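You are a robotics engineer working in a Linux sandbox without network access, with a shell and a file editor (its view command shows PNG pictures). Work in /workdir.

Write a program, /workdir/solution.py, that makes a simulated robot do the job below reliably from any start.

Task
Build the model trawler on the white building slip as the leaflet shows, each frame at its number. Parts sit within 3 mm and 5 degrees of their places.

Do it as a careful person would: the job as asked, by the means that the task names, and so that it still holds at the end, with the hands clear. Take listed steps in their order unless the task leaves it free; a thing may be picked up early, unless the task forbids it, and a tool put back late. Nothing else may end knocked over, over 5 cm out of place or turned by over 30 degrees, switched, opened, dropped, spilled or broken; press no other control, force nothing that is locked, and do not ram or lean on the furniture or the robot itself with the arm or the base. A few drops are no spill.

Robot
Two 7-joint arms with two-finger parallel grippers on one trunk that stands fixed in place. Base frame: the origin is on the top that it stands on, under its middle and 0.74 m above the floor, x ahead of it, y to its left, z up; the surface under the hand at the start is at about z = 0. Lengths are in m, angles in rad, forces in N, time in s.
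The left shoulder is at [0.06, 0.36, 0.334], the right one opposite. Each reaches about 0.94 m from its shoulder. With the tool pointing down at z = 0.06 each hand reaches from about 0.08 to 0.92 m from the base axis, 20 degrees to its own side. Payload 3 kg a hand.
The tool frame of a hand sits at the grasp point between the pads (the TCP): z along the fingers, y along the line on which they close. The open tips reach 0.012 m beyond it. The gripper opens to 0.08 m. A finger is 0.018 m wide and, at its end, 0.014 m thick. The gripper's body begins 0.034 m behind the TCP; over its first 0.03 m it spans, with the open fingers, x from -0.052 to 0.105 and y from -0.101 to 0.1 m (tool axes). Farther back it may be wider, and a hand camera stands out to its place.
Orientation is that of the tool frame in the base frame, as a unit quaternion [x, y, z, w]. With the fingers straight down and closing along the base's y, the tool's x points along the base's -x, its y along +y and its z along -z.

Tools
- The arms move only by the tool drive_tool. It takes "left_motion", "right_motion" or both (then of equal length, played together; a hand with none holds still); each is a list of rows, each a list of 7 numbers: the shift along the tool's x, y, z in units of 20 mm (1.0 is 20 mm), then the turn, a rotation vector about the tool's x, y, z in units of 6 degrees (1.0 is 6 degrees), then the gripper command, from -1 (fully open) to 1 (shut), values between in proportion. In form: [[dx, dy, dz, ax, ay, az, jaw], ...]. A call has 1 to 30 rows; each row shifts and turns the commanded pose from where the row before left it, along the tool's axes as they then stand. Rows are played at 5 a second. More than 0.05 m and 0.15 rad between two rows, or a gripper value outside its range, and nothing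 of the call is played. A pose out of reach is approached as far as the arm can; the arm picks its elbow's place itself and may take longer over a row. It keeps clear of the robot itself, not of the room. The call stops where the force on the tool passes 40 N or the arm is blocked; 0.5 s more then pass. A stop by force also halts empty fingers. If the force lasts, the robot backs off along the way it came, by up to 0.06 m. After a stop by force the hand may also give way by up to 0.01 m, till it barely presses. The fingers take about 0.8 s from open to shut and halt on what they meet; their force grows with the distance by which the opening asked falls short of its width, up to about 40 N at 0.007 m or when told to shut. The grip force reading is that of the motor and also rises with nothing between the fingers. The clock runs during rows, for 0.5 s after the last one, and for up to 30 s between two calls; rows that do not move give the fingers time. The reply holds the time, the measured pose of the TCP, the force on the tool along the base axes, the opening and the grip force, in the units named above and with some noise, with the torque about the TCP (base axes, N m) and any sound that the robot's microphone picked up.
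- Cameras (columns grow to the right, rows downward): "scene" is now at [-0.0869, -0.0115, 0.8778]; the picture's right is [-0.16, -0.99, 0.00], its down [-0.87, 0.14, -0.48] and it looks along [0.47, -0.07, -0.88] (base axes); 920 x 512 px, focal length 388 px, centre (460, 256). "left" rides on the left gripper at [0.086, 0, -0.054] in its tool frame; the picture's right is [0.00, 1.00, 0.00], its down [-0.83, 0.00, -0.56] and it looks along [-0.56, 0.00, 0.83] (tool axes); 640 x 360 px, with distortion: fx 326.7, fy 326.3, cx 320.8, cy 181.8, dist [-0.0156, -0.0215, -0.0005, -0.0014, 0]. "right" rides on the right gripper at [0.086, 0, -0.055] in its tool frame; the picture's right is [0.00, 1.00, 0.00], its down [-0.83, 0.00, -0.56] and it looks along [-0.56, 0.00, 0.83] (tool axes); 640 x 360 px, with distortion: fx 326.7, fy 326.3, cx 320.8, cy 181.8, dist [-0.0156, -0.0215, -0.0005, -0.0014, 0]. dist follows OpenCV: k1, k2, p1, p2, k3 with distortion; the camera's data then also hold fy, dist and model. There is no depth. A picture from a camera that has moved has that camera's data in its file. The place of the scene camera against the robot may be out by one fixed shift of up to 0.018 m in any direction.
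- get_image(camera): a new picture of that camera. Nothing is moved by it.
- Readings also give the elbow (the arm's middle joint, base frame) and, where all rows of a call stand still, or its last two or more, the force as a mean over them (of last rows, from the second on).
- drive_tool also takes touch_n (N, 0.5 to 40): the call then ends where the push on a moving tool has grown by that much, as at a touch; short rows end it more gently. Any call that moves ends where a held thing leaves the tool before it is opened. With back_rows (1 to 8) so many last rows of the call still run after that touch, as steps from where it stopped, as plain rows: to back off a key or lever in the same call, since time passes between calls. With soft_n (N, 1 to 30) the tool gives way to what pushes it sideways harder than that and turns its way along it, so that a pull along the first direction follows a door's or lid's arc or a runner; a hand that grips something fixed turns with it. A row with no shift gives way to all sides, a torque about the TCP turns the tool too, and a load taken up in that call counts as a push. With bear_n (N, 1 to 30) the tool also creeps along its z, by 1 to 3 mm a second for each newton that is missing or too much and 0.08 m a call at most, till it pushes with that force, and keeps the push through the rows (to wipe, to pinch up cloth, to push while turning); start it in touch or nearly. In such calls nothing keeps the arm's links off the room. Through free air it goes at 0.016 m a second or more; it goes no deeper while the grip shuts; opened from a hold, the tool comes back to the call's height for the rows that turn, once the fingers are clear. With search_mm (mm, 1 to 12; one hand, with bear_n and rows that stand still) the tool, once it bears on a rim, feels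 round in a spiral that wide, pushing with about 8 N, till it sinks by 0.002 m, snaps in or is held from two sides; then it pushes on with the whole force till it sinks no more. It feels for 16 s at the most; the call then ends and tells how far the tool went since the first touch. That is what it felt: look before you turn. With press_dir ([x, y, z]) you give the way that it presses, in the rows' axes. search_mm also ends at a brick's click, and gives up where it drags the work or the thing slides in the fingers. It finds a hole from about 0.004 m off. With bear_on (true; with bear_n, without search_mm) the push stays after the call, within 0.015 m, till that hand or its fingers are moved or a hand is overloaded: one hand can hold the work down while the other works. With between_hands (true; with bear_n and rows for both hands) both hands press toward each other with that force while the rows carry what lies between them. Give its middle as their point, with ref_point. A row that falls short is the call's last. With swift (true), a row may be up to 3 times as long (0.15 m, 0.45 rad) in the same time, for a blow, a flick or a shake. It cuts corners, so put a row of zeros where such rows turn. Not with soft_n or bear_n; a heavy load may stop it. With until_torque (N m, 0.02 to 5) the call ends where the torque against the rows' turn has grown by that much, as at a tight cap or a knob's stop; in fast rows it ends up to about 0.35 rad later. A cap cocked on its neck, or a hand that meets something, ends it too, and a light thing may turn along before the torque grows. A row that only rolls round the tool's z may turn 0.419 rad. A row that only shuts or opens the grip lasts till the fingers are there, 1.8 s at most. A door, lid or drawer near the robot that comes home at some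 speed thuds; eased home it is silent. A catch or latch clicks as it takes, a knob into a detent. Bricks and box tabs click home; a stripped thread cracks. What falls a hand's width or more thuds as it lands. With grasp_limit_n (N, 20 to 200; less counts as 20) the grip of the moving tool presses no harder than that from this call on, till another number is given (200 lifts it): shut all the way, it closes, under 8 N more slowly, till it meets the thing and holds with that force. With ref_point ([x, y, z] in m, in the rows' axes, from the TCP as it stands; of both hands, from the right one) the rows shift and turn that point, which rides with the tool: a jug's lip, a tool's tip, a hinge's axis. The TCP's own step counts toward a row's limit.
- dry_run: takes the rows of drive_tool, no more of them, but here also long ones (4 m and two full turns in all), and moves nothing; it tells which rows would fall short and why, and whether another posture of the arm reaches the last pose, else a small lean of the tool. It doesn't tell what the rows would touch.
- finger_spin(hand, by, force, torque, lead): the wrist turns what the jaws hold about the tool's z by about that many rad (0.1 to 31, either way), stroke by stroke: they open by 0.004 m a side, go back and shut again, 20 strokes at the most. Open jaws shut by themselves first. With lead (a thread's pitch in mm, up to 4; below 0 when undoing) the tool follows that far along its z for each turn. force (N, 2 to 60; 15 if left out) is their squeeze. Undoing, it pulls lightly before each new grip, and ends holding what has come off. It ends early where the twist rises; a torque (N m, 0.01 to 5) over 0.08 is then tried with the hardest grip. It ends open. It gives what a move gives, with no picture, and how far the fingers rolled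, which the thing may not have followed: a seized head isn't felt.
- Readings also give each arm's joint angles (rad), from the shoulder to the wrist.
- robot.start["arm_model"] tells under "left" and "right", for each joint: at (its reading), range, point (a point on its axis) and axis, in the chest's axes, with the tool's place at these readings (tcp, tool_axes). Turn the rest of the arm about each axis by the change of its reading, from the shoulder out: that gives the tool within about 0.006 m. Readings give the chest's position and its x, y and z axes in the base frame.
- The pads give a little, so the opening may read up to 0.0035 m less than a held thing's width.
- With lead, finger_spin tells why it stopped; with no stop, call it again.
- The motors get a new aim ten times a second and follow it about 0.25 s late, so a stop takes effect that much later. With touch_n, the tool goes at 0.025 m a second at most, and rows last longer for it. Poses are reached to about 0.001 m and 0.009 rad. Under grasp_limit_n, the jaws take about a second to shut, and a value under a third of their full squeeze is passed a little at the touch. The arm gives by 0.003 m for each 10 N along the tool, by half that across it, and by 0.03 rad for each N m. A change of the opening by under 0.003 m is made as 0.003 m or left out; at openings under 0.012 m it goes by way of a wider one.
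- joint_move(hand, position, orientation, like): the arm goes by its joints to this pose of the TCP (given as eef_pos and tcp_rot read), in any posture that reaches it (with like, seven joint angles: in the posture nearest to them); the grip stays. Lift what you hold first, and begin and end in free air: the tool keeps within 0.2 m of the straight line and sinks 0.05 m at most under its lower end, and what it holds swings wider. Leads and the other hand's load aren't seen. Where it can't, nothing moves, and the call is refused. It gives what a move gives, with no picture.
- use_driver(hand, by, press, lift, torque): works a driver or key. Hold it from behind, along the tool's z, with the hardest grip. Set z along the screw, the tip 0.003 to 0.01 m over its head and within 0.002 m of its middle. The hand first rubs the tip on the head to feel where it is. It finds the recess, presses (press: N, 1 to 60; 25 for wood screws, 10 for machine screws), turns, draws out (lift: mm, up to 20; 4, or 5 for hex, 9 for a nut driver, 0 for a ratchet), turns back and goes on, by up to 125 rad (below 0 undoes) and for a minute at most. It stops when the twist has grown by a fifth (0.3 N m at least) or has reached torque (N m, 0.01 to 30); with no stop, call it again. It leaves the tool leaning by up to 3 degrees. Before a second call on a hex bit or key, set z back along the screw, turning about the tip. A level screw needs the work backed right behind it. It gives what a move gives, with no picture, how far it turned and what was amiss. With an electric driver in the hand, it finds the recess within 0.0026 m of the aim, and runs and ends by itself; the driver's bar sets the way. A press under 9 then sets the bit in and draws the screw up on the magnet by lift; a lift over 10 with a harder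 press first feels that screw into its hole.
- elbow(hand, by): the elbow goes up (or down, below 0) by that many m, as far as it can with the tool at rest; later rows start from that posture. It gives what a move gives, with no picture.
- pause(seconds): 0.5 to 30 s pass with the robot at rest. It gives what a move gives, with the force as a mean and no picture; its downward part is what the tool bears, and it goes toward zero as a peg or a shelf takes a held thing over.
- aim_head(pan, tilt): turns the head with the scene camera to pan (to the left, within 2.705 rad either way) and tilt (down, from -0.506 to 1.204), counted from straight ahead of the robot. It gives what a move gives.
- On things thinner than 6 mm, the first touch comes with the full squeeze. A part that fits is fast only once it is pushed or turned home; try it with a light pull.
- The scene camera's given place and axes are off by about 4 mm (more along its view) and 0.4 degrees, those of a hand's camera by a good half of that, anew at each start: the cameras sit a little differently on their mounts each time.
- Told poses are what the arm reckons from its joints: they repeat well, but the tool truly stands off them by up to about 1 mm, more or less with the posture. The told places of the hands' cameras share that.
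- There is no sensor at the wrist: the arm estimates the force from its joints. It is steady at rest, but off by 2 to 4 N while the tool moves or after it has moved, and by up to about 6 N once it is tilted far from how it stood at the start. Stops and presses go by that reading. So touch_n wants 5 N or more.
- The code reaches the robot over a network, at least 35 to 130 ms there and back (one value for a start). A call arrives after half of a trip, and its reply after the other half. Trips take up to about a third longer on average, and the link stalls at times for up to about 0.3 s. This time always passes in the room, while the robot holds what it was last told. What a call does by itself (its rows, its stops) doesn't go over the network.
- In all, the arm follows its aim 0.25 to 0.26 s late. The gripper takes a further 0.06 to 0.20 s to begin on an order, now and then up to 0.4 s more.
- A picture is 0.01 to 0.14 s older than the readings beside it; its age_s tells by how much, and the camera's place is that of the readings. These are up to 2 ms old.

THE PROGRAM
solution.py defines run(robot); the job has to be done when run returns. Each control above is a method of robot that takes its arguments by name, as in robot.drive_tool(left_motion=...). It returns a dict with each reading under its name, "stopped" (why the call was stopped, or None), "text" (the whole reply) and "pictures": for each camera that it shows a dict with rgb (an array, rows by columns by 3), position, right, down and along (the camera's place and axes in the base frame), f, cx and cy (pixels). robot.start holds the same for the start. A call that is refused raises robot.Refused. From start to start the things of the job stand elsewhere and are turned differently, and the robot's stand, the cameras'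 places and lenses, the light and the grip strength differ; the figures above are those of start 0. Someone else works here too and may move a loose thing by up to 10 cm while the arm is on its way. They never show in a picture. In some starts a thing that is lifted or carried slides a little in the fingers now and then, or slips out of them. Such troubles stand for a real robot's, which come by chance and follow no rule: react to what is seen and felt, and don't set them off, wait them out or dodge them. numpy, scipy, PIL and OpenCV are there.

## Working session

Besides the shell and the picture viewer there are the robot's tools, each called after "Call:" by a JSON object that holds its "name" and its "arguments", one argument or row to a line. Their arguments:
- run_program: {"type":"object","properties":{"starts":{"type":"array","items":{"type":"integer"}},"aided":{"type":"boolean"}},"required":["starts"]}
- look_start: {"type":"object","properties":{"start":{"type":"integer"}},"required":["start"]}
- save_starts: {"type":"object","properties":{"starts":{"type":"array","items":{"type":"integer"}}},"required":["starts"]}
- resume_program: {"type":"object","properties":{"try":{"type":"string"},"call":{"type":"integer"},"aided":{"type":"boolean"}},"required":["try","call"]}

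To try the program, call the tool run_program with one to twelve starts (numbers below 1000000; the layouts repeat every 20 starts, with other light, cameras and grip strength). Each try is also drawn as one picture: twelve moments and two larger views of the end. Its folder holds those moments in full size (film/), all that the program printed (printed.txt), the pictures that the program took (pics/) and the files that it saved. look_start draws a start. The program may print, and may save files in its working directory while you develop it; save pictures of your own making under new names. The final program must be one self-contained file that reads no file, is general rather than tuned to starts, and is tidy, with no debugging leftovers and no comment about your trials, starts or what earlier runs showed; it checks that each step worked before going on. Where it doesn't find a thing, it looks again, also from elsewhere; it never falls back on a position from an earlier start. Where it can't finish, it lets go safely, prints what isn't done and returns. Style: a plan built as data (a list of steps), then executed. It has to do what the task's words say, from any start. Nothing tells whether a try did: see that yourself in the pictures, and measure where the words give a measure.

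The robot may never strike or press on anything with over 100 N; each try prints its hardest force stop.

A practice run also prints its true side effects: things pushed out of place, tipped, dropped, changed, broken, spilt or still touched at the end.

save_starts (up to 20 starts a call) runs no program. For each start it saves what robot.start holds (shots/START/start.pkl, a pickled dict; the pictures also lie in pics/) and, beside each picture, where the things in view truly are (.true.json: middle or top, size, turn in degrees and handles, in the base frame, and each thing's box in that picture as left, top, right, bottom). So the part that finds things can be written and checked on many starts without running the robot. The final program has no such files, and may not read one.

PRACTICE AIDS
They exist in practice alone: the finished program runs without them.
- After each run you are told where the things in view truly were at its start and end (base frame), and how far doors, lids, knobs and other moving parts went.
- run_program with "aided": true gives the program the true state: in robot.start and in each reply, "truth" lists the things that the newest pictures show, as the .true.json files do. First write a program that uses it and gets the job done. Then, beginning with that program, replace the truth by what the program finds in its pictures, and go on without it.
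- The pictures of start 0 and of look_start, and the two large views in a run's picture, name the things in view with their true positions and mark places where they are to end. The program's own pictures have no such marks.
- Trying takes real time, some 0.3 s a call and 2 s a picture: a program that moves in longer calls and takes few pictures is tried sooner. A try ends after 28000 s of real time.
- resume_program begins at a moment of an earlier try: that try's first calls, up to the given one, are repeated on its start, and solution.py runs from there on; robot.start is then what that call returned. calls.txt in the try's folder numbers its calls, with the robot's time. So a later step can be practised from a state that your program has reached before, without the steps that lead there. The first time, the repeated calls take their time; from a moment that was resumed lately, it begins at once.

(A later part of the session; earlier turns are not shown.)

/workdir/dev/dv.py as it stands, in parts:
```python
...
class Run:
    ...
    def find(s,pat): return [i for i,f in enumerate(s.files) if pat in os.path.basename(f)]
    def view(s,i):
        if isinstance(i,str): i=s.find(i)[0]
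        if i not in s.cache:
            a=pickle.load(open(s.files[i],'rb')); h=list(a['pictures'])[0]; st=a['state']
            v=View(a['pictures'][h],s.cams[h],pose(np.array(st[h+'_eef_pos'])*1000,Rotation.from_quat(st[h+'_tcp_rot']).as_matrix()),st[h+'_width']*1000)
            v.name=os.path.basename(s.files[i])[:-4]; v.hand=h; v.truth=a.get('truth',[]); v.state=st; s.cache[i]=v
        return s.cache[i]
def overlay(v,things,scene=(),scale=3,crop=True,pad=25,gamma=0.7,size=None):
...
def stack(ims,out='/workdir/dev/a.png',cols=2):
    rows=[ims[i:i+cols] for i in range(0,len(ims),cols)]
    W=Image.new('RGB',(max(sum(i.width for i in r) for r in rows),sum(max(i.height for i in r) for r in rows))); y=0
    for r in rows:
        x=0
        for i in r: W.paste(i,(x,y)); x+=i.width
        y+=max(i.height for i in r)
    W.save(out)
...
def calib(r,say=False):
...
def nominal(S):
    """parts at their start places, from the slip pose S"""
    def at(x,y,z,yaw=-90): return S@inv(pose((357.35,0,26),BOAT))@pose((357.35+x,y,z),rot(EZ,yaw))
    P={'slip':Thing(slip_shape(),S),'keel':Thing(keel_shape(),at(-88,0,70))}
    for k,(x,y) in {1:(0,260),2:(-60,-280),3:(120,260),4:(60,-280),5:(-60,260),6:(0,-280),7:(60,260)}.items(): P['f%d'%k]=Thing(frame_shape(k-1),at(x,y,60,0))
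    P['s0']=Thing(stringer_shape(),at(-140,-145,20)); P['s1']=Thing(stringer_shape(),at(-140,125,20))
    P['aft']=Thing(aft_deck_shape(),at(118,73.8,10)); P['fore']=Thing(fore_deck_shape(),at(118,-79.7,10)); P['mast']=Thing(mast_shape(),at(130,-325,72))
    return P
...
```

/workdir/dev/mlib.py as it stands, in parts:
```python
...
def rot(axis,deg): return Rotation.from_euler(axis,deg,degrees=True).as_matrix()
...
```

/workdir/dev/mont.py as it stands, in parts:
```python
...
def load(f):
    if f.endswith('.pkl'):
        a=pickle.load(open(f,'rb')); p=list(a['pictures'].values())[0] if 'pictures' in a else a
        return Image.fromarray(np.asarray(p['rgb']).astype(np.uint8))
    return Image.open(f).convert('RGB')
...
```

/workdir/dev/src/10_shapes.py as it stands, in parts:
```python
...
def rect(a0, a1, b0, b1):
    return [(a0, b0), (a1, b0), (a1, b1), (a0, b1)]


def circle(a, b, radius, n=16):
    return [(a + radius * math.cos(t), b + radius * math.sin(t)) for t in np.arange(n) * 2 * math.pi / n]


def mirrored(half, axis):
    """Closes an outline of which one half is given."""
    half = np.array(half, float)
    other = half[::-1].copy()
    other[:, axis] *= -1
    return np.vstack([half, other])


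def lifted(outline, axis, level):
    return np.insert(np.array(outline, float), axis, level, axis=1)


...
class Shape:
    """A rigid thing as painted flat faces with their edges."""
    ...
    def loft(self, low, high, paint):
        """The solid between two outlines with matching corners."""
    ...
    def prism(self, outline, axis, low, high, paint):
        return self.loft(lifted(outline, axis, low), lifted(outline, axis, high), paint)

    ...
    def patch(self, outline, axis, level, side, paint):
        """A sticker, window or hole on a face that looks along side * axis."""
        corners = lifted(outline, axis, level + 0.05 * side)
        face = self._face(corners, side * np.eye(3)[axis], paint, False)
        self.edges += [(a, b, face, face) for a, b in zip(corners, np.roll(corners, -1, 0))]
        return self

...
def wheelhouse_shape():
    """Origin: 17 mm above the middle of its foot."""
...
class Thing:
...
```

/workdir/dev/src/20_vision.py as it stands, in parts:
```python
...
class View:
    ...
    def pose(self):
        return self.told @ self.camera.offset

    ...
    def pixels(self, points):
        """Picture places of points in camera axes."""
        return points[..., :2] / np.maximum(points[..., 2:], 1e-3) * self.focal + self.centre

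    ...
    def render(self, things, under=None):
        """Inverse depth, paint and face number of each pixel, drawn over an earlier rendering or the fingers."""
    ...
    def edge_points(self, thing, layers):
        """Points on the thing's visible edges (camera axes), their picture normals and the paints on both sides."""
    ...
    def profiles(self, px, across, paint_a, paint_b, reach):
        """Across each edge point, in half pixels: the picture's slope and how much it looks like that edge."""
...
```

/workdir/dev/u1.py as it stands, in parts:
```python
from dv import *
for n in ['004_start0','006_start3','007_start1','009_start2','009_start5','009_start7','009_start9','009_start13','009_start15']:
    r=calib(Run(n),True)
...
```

View /workdir/dev/a.png

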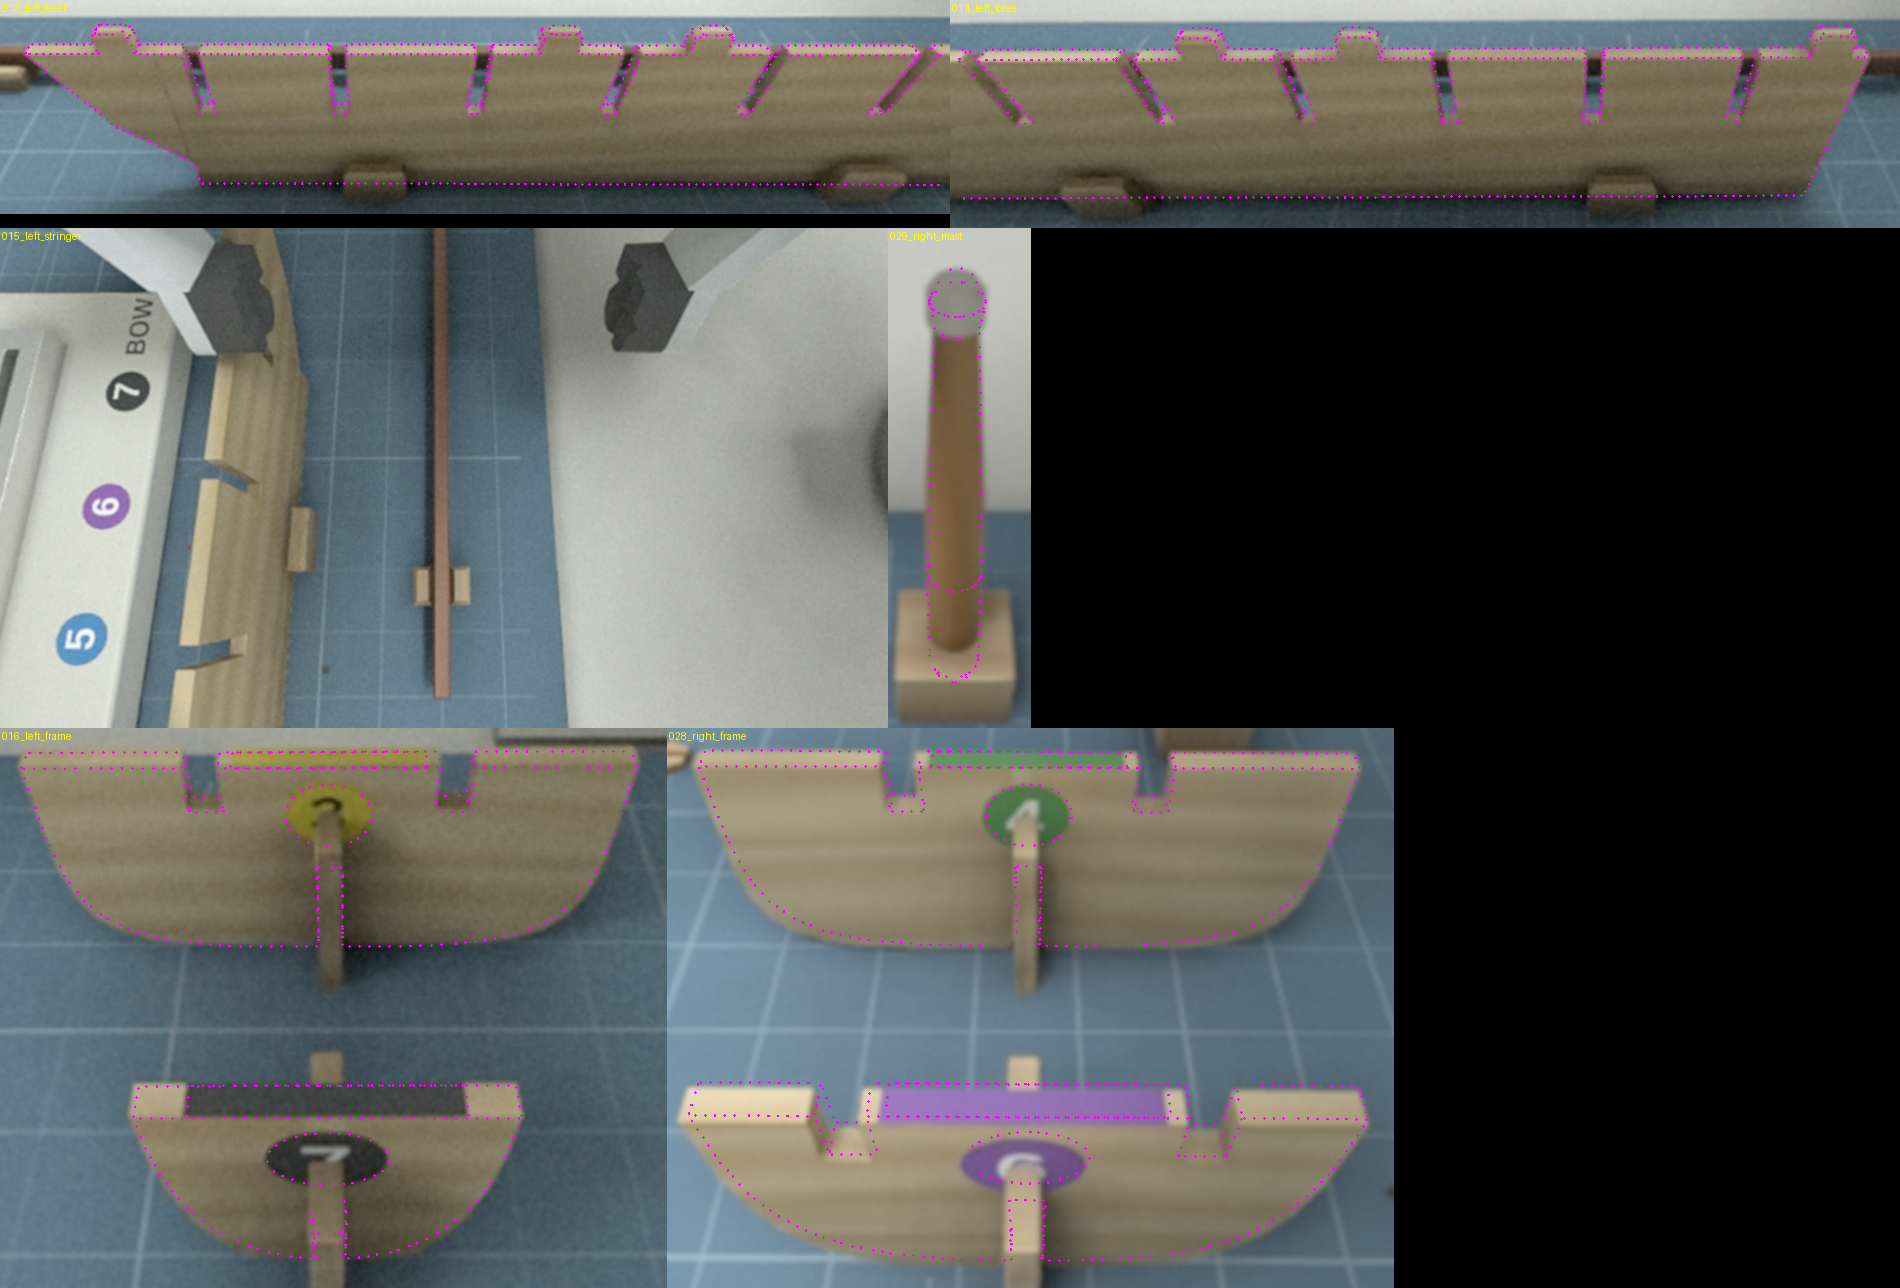

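```bash
cd /workdir/dev; cat > u4.py <<'EOF'
from dv import *
ims=[]
for rn in ('009_start5','009_start9','009_start15'):
    r=calib(Run(rn)); vs=[r.view(p) for p in ('wh_a','wh_b')]
    t=[t for t in vs[0].truth if 'wheelhouse' in t['name']][0]; print(t)
    W=Thing(wheelhouse_shape(),pose((*np.array(t['centre'][:2])*1000,27),rot(EZ,t['yaw'])))
    f=fit([W],vs,[],W.pose,(2,2,1,0.3,0.3,2)); print(f.change,f.doubt,f.support,f.match,f.points); W.pose=f.pose
    ims+=[overlay(v,[W],size=(450,450),pad=8) for v in vs]
r=calib(Run('006_start3'))
for i in (43,46,49):
    v=r.view(i); print(v.state['right_width']); ims.append(overlay(v,v.fingers,size=(900,500),pad=20))
stack(ims[:6],cols=3); stack(ims[6:],'b.png',cols=2)
EOF
python3 u4.py
```

```text
{'name': 'trawler wheelhouse', 'centre': [0.371, -0.287, 0.029], 'size': [0.042, 0.04, 0.038], 'yaw': 54.0, 'tilt': 0, 'foot_top_z': [0.01, 0.048]}
[-0.29  0.01 -0.21 -0.01  0.07 -0.69] [0.27 0.23 0.58 0.29 0.29 0.74] 0.557766318321228 0.5120931853658967 254
{'name': 'trawler wheelhouse', 'centre': [0.366, -0.275, 0.029], 'size': [0.042, 0.04, 0.038], 'yaw': -169.0, 'tilt': 0, 'foot_top_z': [0.01, 0.048]}
[ 0.16  0.79 -0.41  0.05  0.03 -0.31] [0.22 0.28 0.6  0.28 0.29 0.68] 0.5294773578643799 0.45752932666487195 315
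{'name': 'trawler wheelhouse', 'centre': [0.339, -0.421, 0.029], 'size': [0.042, 0.04, 0.038], 'yaw': -76.0, 'tilt': 0, 'foot_top_z': [0.01, 0.048]}
[-0.54 -0.32  0.03 -0.03  0.05  0.67] [0.25 0.25 0.7  0.29 0.28 0.7 ] 0.5994469523429871 0.42520014751727836 284
0.0798
0.0197
0.0
```

View /workdir/dev/a.png

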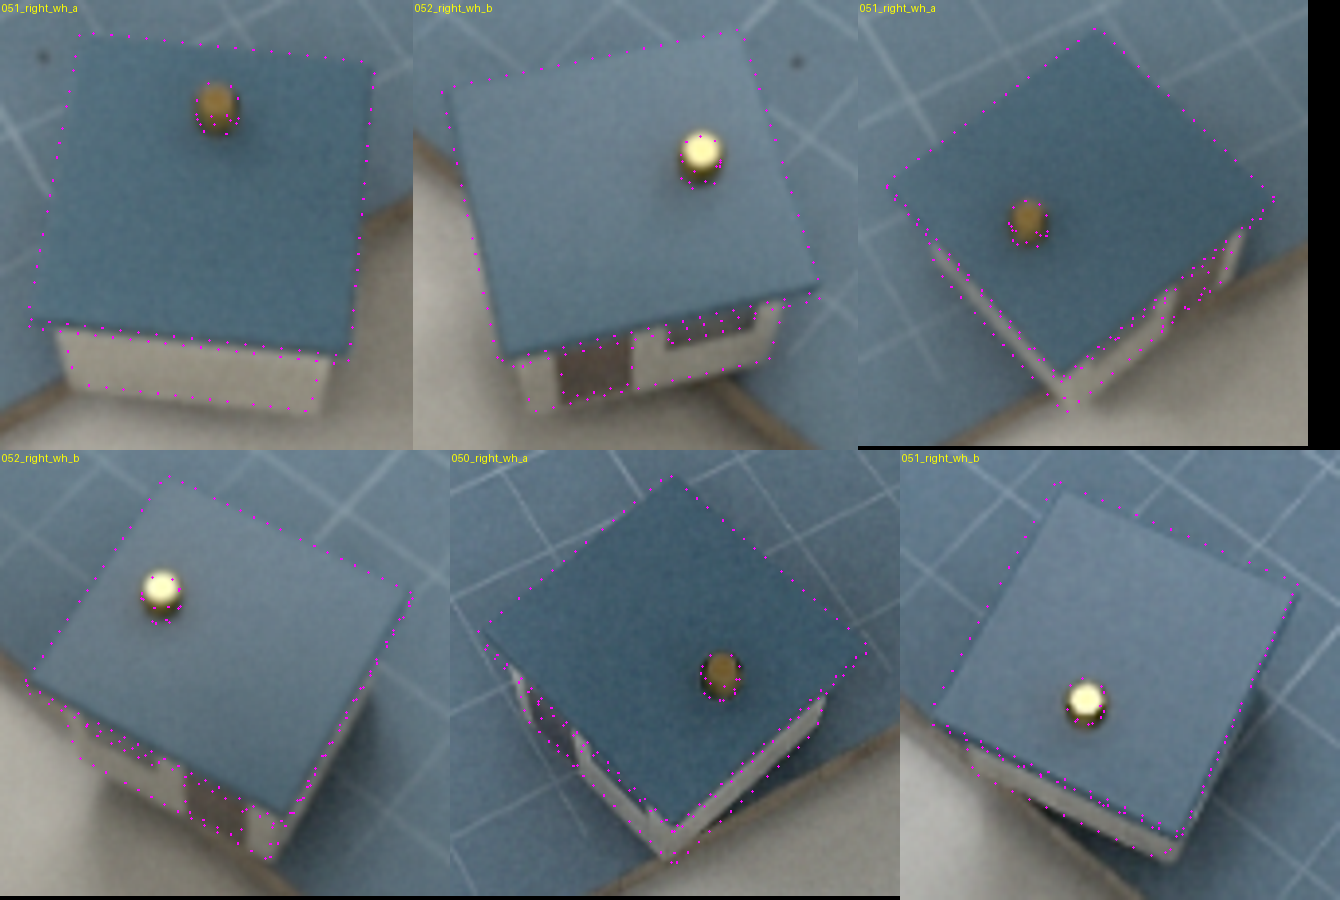

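View /workdir/dev/b.png

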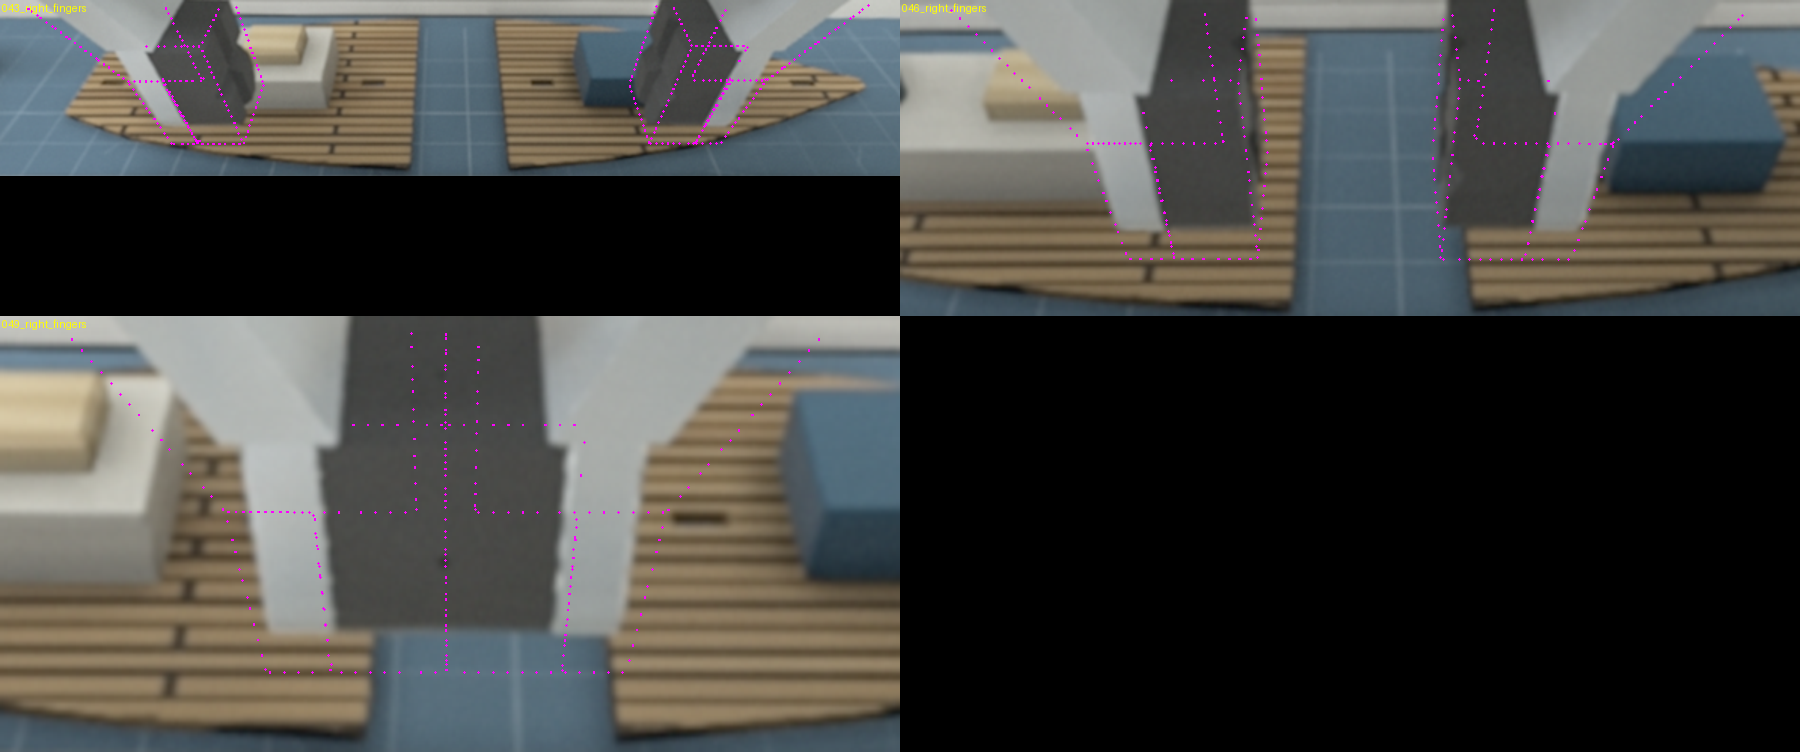

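```bash
cd /workdir/dev; cat >> dv.py <<'EOF'
def edge_cost(v,things,under):
    L=v.render(things,under)
    p,a,pa,pb=(np.concatenate(x) for x in zip(*(v.edge_points(t,L) for t in things)))
    if len(p)<3: return np.zeros(0)
    sl,sc=v.profiles(v.pixels(p),a,pa,pb,4)
    pk=np.pad((sl[:,1:-1]>=sl[:,:-2])&(sl[:,1:-1]>sl[:,2:]),((0,0),(1,1))); pl=np.arange(sl.shape[1])/2-4
    k=np.clip((sc*pk/(1+(pl/1.5)**2)).argmax(1),1,len(pl)-2); r=np.arange(len(k))
    f=pl[k]+np.clip((sl[r,k+1]-sl[r,k-1])/(4*(2*sl[r,k]-sl[r,k-1]-sl[r,k+1])+1e-9),-.3,.3)
    return np.minimum(1,3*sc[r,k])*pk[r,k]/(1+(f/1.0)**2)
def tune(make,x,cases,steps=(1,0.5,0.25),spread=(1.5,1.5,0.3,0.2,0.2,1.5),free=None):
    """cases: [pose, views, scene]"""
    x=dict(x); U=[[v.render(c[2]) for v in c[1]] for c in cases]
    def val(x):
        s=make(**x); return np.concatenate([edge_cost(v,[Thing(s,c[0])],u) for c,us in zip(cases,U) for v,u in zip(c[1],us)]).mean()
    for st in steps:
        if spread:
            for c in cases: c[0]=fit([Thing(make(**x),c[0])],c[1],c[2],c[0],spread,(5,3)).pose
        b=val(x)
        for k in free or x:
            for d in (st,-st):
                ok=False
                while True:
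                    y=dict(x); y[k]+=d; c=val(y)
                    if c>b+2e-4: x,b,ok=y,c,True
                    else: break
                if ok: break
        print(round(b,3),x)
    return x
ALL=['004_start0','006_start3','007_start1','009_start2','009_start5','009_start7','009_start9','009_start13','009_start15']
EOF
cat > u5.py <<'EOF'
from dv import *
import dv
def mk(w=9,tip=10,pad=8.5,th=13.5,y0=0.5):
    s=Shape().box(-w,w,y0,pad,-8,tip,"black"); s.box(-w,w,pad,th,-8,tip,None); return s
ims=[]
for rn in ALL:
    r=calib(Run(rn))
    for h in r.cams:
        vs=[r.view(i) for i in r.find(h+'_cal')[:4]]; out=[]
        for v in vs:
            F=[Thing(mk(),f.pose) for f in v.fingers]; v.fingers=[]
            Fr=pose(v.hand_pose[:3,3],v.pose[:3,:3])
            f=fit(F,[v],[],Fr,(2,2,3,0,0,0)); out.append([*f.change[:3],f.support])
        print(rn,h,v.state[h+'_width'],np.median(out,0),np.std(out,0),r.cams[h].offset[:3,3])
        if h=='left': ims.append(overlay(v,F[:1],size=(450,400),pad=15))
stack(ims,cols=4)
EOF
python3 u5.py
```

```text
004_start0 left 0.08 [ 0.5  -2.03  0.32  0.49] [0.1  0.13 0.08 0.01] [ 1.72 -1.17 -1.11]
004_start0 right 0.08 [ 0.14 -1.93 -0.11  0.52] [0.14 0.19 0.1  0.02] [ 3.03 -3.2  -2.9 ]
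006_start3 left 0.08 [ 0.42 -2.12  0.99  0.52] [0.08 0.21 0.2  0.04] [-1.01  0.51 -4.12]
006_start3 right 0.08 [ 0.21 -1.98  0.62  0.5 ] [0.15 0.11 0.09 0.02] [-0.22 -0.37  1.74]
007_start1 left 0.0801 [-0.1  -1.79  0.1   0.44] [0.24 0.06 0.28 0.04] [-1.88  0.6  -0.05]
007_start1 right 0.0801 [ 0.17 -1.93  0.36  0.5 ] [0.24 0.16 0.14 0.02] [ 1.54 -1.57 -6.15]
009_start2 left 0.0799 [-0.4  -2.43  0.19  0.51] [0.24 0.1  0.1  0.03] [-0.08  0.62  0.81]
009_start2 right 0.0799 [ 0.51 -2.13  0.02  0.49] [0.19 0.12 0.12 0.01] [0.03 2.22 1.95]
009_start5 left 0.0799 [ 0.04 -2.58  0.2   0.51] [0.23 0.22 0.05 0.02] [ 1.61 -2.56 -0.98]
009_start5 right 0.0799 [-0.22 -1.83  0.55  0.51] [0.21 0.25 0.18 0.01] [ 0.91 -1.92 -4.81]
009_start7 left 0.0802 [-0.12 -1.99  0.51  0.59] [0.15 0.09 0.11 0.01] [-1.16 -0.33  0.33]
009_start7 right 0.0802 [ 0.25 -1.74  0.5   0.52] [0.2  0.08 0.13 0.03] [-0.4   0.33  3.34]
009_start9 left 0.08 [ 0.01 -1.81  0.61  0.51] [0.22 0.18 0.13 0.  ] [ 1.4  -2.32 -0.94]
009_start9 right 0.08 [ 0.31 -2.21  0.59  0.49] [0.18 0.21 0.12 0.04] [ 0.19 -0.44 -0.09]
009_start13 left 0.0799 [ 0.23 -2.35  0.87  0.53] [0.14 0.17 0.19 0.03] [0.67 1.3  0.33]
009_start13 right 0.0799 [ 0.18 -1.92  0.44  0.56] [0.1  0.15 0.16 0.04] [ 2.94 -0.32 -4.32]
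009_start15 left 0.08 [-0.02 -2.07  0.38  0.55] [0.22 0.21 0.18 0.02] [0.95 0.58 5.26]
009_start15 right 0.08 [ 0.59 -1.95 -0.15  0.58] [0.11 0.07 0.1  0.03] [-0.23 -2.59 -0.13]
```

View /workdir/dev/a.png

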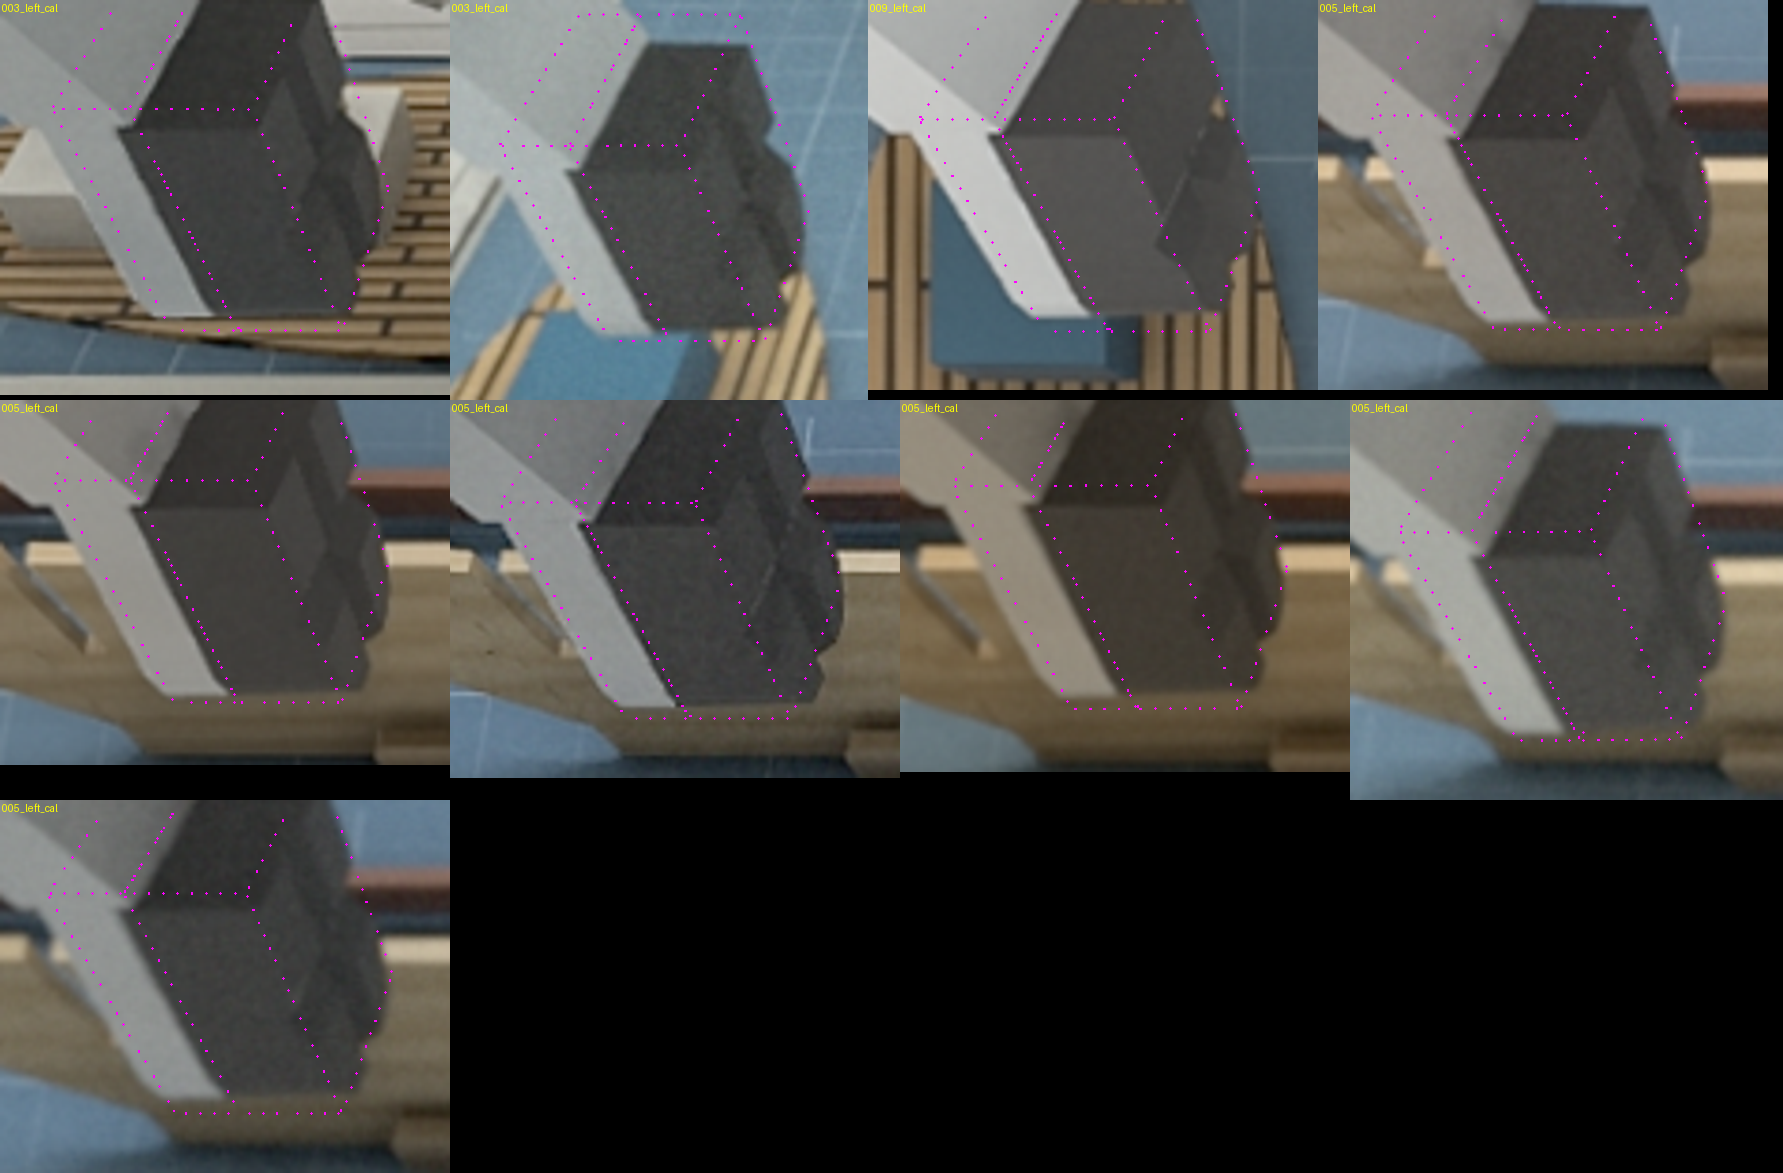

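```bash
cd /workdir/dev; cat > u6.py <<'EOF'
from dv import *
R={n:calib(Run(n)) for n in ['006_start3','009_start5','009_start9','009_start15','009_start13']}
def aft(t=3,a=-142,b=10,w0=22,w1=36,w2=45,w3=52,w4=55,c0=-57,c1=23,cw=20,ch=18,fx=-41.5,fr=8,fh=42,px=12,py=10,ph=24,pt=26,ho=0):
    s=Shape().prism(mirrored([(a,w0),(-110,w1),(-70,w2),(-30,w3),(b,w4)],1)-(-50,0),2,0,t,"deck")
    for x in TABS[:2]: s.patch(rect(x+50-5.4+ho,x+50+5.4+ho,-SLOT,SLOT),2,t,1,None)
    s.box(c0,c1,-cw,cw,t,ch,"white").prism(circle(fx,0,fr),2,ch,fh,"navy").box(-px,px,-py,py,ch,ph,"wood")
    return s.loft(lifted(rect(-px,px,-py,py),2,ph),lifted(rect(-px+2,px-2,-py+2,py-2),2,pt),"wood")
def fore(t=3,a=11,b=178,w0=55,w1=49,w2=40,w3=25,w4=3,h0=-19,h1=19,hw=18,hh=19,sx=49.5,sr=8,sh=17,ir=5.4,ho=0):
    s=Shape().prism(mirrored([(a,w0),(50,w1),(90,w2),(130,w3),(b,w4)],1)-(65,0),2,0,t,"deck")
    for x in TABS[2:]: s.patch(rect(x-65-5.4+ho,x-65+5.4+ho,-SLOT,SLOT),2,t,1,None)
    s.box(h0,h1,-hw,hw,t,hh,"navy").prism(circle(sx,0,sr),2,t,sh,"wood")
    return s.patch(circle(sx,0,ir),2,sh,1,None)
def case(r,n,idx):
    vs=[r.view(i) for i in idx]; P=nominal(r.slip[vs[0].hand]); return [P[n].pose,vs,[P['slip']]]
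import inspect
D=lambda f:{k:p.default for k,p in inspect.signature(f).parameters.items()}
for n,f,idx in (('aft',aft,(7,8,9)),('fore',fore,(10,11,12))):
    cs=[case(R['006_start3'],n,idx)]+[case(R[k],n,[n+' deck_pre']) for k in ('009_start5','009_start15')]
    c0=[c[0] for c in cs]
    tune(f,D(f),cs,(1,0.5,0.25),(1,1,0.1,0.1,0.1,1)); print([(inv(a)@c[0])[:3,3] for a,c in zip(c0,cs)])
EOF
time python3 u6.py &
cat > u7.py <<'EOF'
from dv import *
import inspect
D=lambda f:{k:p.default for k,p in inspect.signature(f).parameters.items()}
def wh(bx=18,by=17,h=13,rx=21,ry=20,top=16,lx=10,lr=2.8,lt=21,hx=12.4,hy=10.4,wy=10.5,ww=4.7,w0=0,w1=9,s0=2,s1=14,d0=-13,d1=-3,dz0=-14,dz1=9):
    s = Shape().box(-bx, bx, -by, by, -17, h, "white").box(-rx, rx, -ry, ry, h, top, "navy")
    s.prism(circle(lx, 0, lr, 8), 2, top, lt, "brass").patch(rect(-hx, hx, -hy, hy), 2, -17, -1, None)
    for y in (-wy, 0, wy): s.patch(rect(y - ww, y + ww, w0, w1), 0, bx, 1, "glass")
    for side in (-1, 1): s.patch(rect(s0, s1, w0, w1), 1, by * side, side, "glass").patch(rect(d0, d1, dz0, dz1), 1, by * side, side, "brown")
    return s
cs=[]
for rn in ('009_start5','009_start9','009_start15'):
    r=calib(Run(rn)); vs=[r.view(i) for p in ('wh_a','wh_b','wheelhouse_pre') for i in r.find(p)]
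    t=[t for t in vs[0].truth if 'wheelhouse' in t['name']][0]
    cs.append([pose((*np.array(t['centre'][:2])*1000,27),rot(EZ,t['yaw'])),vs,[]])
r=calib(Run('006_start3')); vs=[r.view(i) for i in range(30,36)]
import json; t=[t for t in json.load(open('/workdir/shots/3/pics/000_scene.true.json'))['things'] if 'wheelhouse' in t['name']][0]; print(t)
best=None
for yaw in range(0,360,15):
    T=pose(np.array(t['centre'])*1000,rot(EZ,yaw)@rot(EY,-85))@pose((0,0,-2))
    f=fit([Thing(wh(),T)],vs[:3],[],T,(4,4,4,5,5,5),(12,5))
    if best is None or f.support>best.support: best=f
best=fit([Thing(wh(),best.pose)],vs,[],best.pose,(4,4,4,5,5,5),(8,5,3)); print(best)
cs.append([best.pose,vs,[]]); pickle.dump(best.pose,open('wh3.pk','wb'))
x=tune(wh,D(wh),cs,(1,0.5,0.25),(1,1,0.3,0.3,0.3,1))
stack([overlay(v,[Thing(wh(**x),cs[-1][0])],size=(450,450),pad=8) for v in vs],cols=3)
EOF
time python3 u7.py; wait
```

```text
0.69 {'t': 4, 'a': -142, 'b': 10, 'w0': 22, 'w1': 37, 'w2': 45, 'w3': 52, 'w4': 53, 'c0': -57, 'c1': 23, 'cw': 20, 'ch': 18, 'fx': -41.5, 'fr': 8, 'fh': 43, 'px': 12, 'py': 10, 'ph': 25, 'pt': 25, 'ho': 1}
0.738 {'t': 4, 'a': -142, 'b': 10, 'w0': 22, 'w1': 37, 'w2': 45.5, 'w3': 52, 'w4': 53.5, 'c0': -57.5, 'c1': 23, 'cw': 20, 'ch': 18, 'fx': -41.5, 'fr': 8, 'fh': 43, 'px': 11.5, 'py': 10, 'ph': 24.0, 'pt': 25, 'ho': 1}
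0.763 {'t': 4, 'a': -142.25, 'b': 10, 'w0': 21.75, 'w1': 37, 'w2': 45.5, 'w3': 52, 'w4': 53.5, 'c0': -57.5, 'c1': 22.75, 'cw': 20, 'ch': 18.25, 'fx': -41.5, 'fr': 8, 'fh': 43, 'px': 11.5, 'py': 10, 'ph': 24.0, 'pt': 25, 'ho': 0.75}
[array([0.02, 0.01, 0.06]), array([0.34, 0.24, 0.03]), array([-0.22,  0.4 ,  0.05])]
0.613 {'t': 4, 'a': 11, 'b': 178, 'w0': 55, 'w1': 50, 'w2': 41, 'w3': 25, 'w4': 3, 'h0': -19, 'h1': 19, 'hw': 18, 'hh': 19, 'sx': 51.5, 'sr': 8, 'sh': 17, 'ir': 5.4, 'ho': 0}
0.669 {'t': 4, 'a': 11, 'b': 178, 'w0': 55, 'w1': 50, 'w2': 41, 'w3': 26.0, 'w4': 3, 'h0': -19, 'h1': 19, 'hw': 18, 'hh': 18.5, 'sx': 51.0, 'sr': 8, 'sh': 17, 'ir': 5.4, 'ho': 0}
0.682 {'t': 3.75, 'a': 11, 'b': 178, 'w0': 54.75, 'w1': 50, 'w2': 41, 'w3': 26.0, 'w4': 3, 'h0': -19, 'h1': 18.75, 'hw': 18, 'hh': 18.5, 'sx': 51.0, 'sr': 8, 'sh': 16.75, 'ir': 5.4, 'ho': 0}
[array([ 0.34, -0.23, -0.02]), array([ 0.43, -0.18, -0.02]), array([-0.17,  0.1 ,  0.01])]
{'name': 'trawler wheelhouse', 'centre': [0.401, -0.327, 0.02], 'size': [0.042, 0.04, 0.038], 'yaw': 95.0, 'tilt': 86, 'foot_top_z': [-0.002, 0.042], 'box': [531, 143, 556, 172]}
Fit(pose=array([[   0.01,   -1.  ,    0.08,  401.14],
       [   0.08,   -0.07,   -0.99, -324.71],
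       [   1.  ,    0.02,    0.08,   19.24],
       [   0.  ,    0.  ,    0.  ,    1.  ]]), change=array([-0.02, -0.88,  0.03, -0.7 , -0.29, -1.65]), doubt=array([0.27, 0.34, 0.2 , 0.57, 0.66, 0.94]), support=0.6171600818634033, match=0.5427229328804916, points=1274)
0.552 {'bx': 18, 'by': 18, 'h': 13, 'rx': 21, 'ry': 20, 'top': 16, 'lx': 10, 'lr': 2.8, 'lt': 21, 'hx': 12.4, 'hy': 10.4, 'wy': 11.5, 'ww': 4.7, 'w0': 0, 'w1': 9, 's0': 1, 's1': 14, 'd0': -14, 'd1': -3, 'dz0': -14, 'dz1': 9}
0.602 {'bx': 18, 'by': 18, 'h': 13, 'rx': 21, 'ry': 20, 'top': 15.5, 'lx': 10, 'lr': 2.3, 'lt': 20.5, 'hx': 12.9, 'hy': 10.4, 'wy': 11.5, 'ww': 4.7, 'w0': 0, 'w1': 9.5, 's0': 1, 's1': 14, 'd0': -14, 'd1': -3, 'dz0': -14, 'dz1': 9.5}
0.613 {'bx': 17.75, 'by': 18, 'h': 13, 'rx': 21, 'ry': 20, 'top': 15.5, 'lx': 10.25, 'lr': 2.55, 'lt': 20.5, 'hx': 12.9, 'hy': 10.4, 'wy': 11.25, 'ww': 4.45, 'w0': -0.25, 'w1': 9.5, 's0': 1.25, 's1': 14, 'd0': -14, 'd1': -3, 'dz0': -14, 'dz1': 9.5}
real	0m15.369s
user	0m14.123s
sys	0m0.451s

real	0m15.816s
user	0m30.158s
sys	0m0.850s
```

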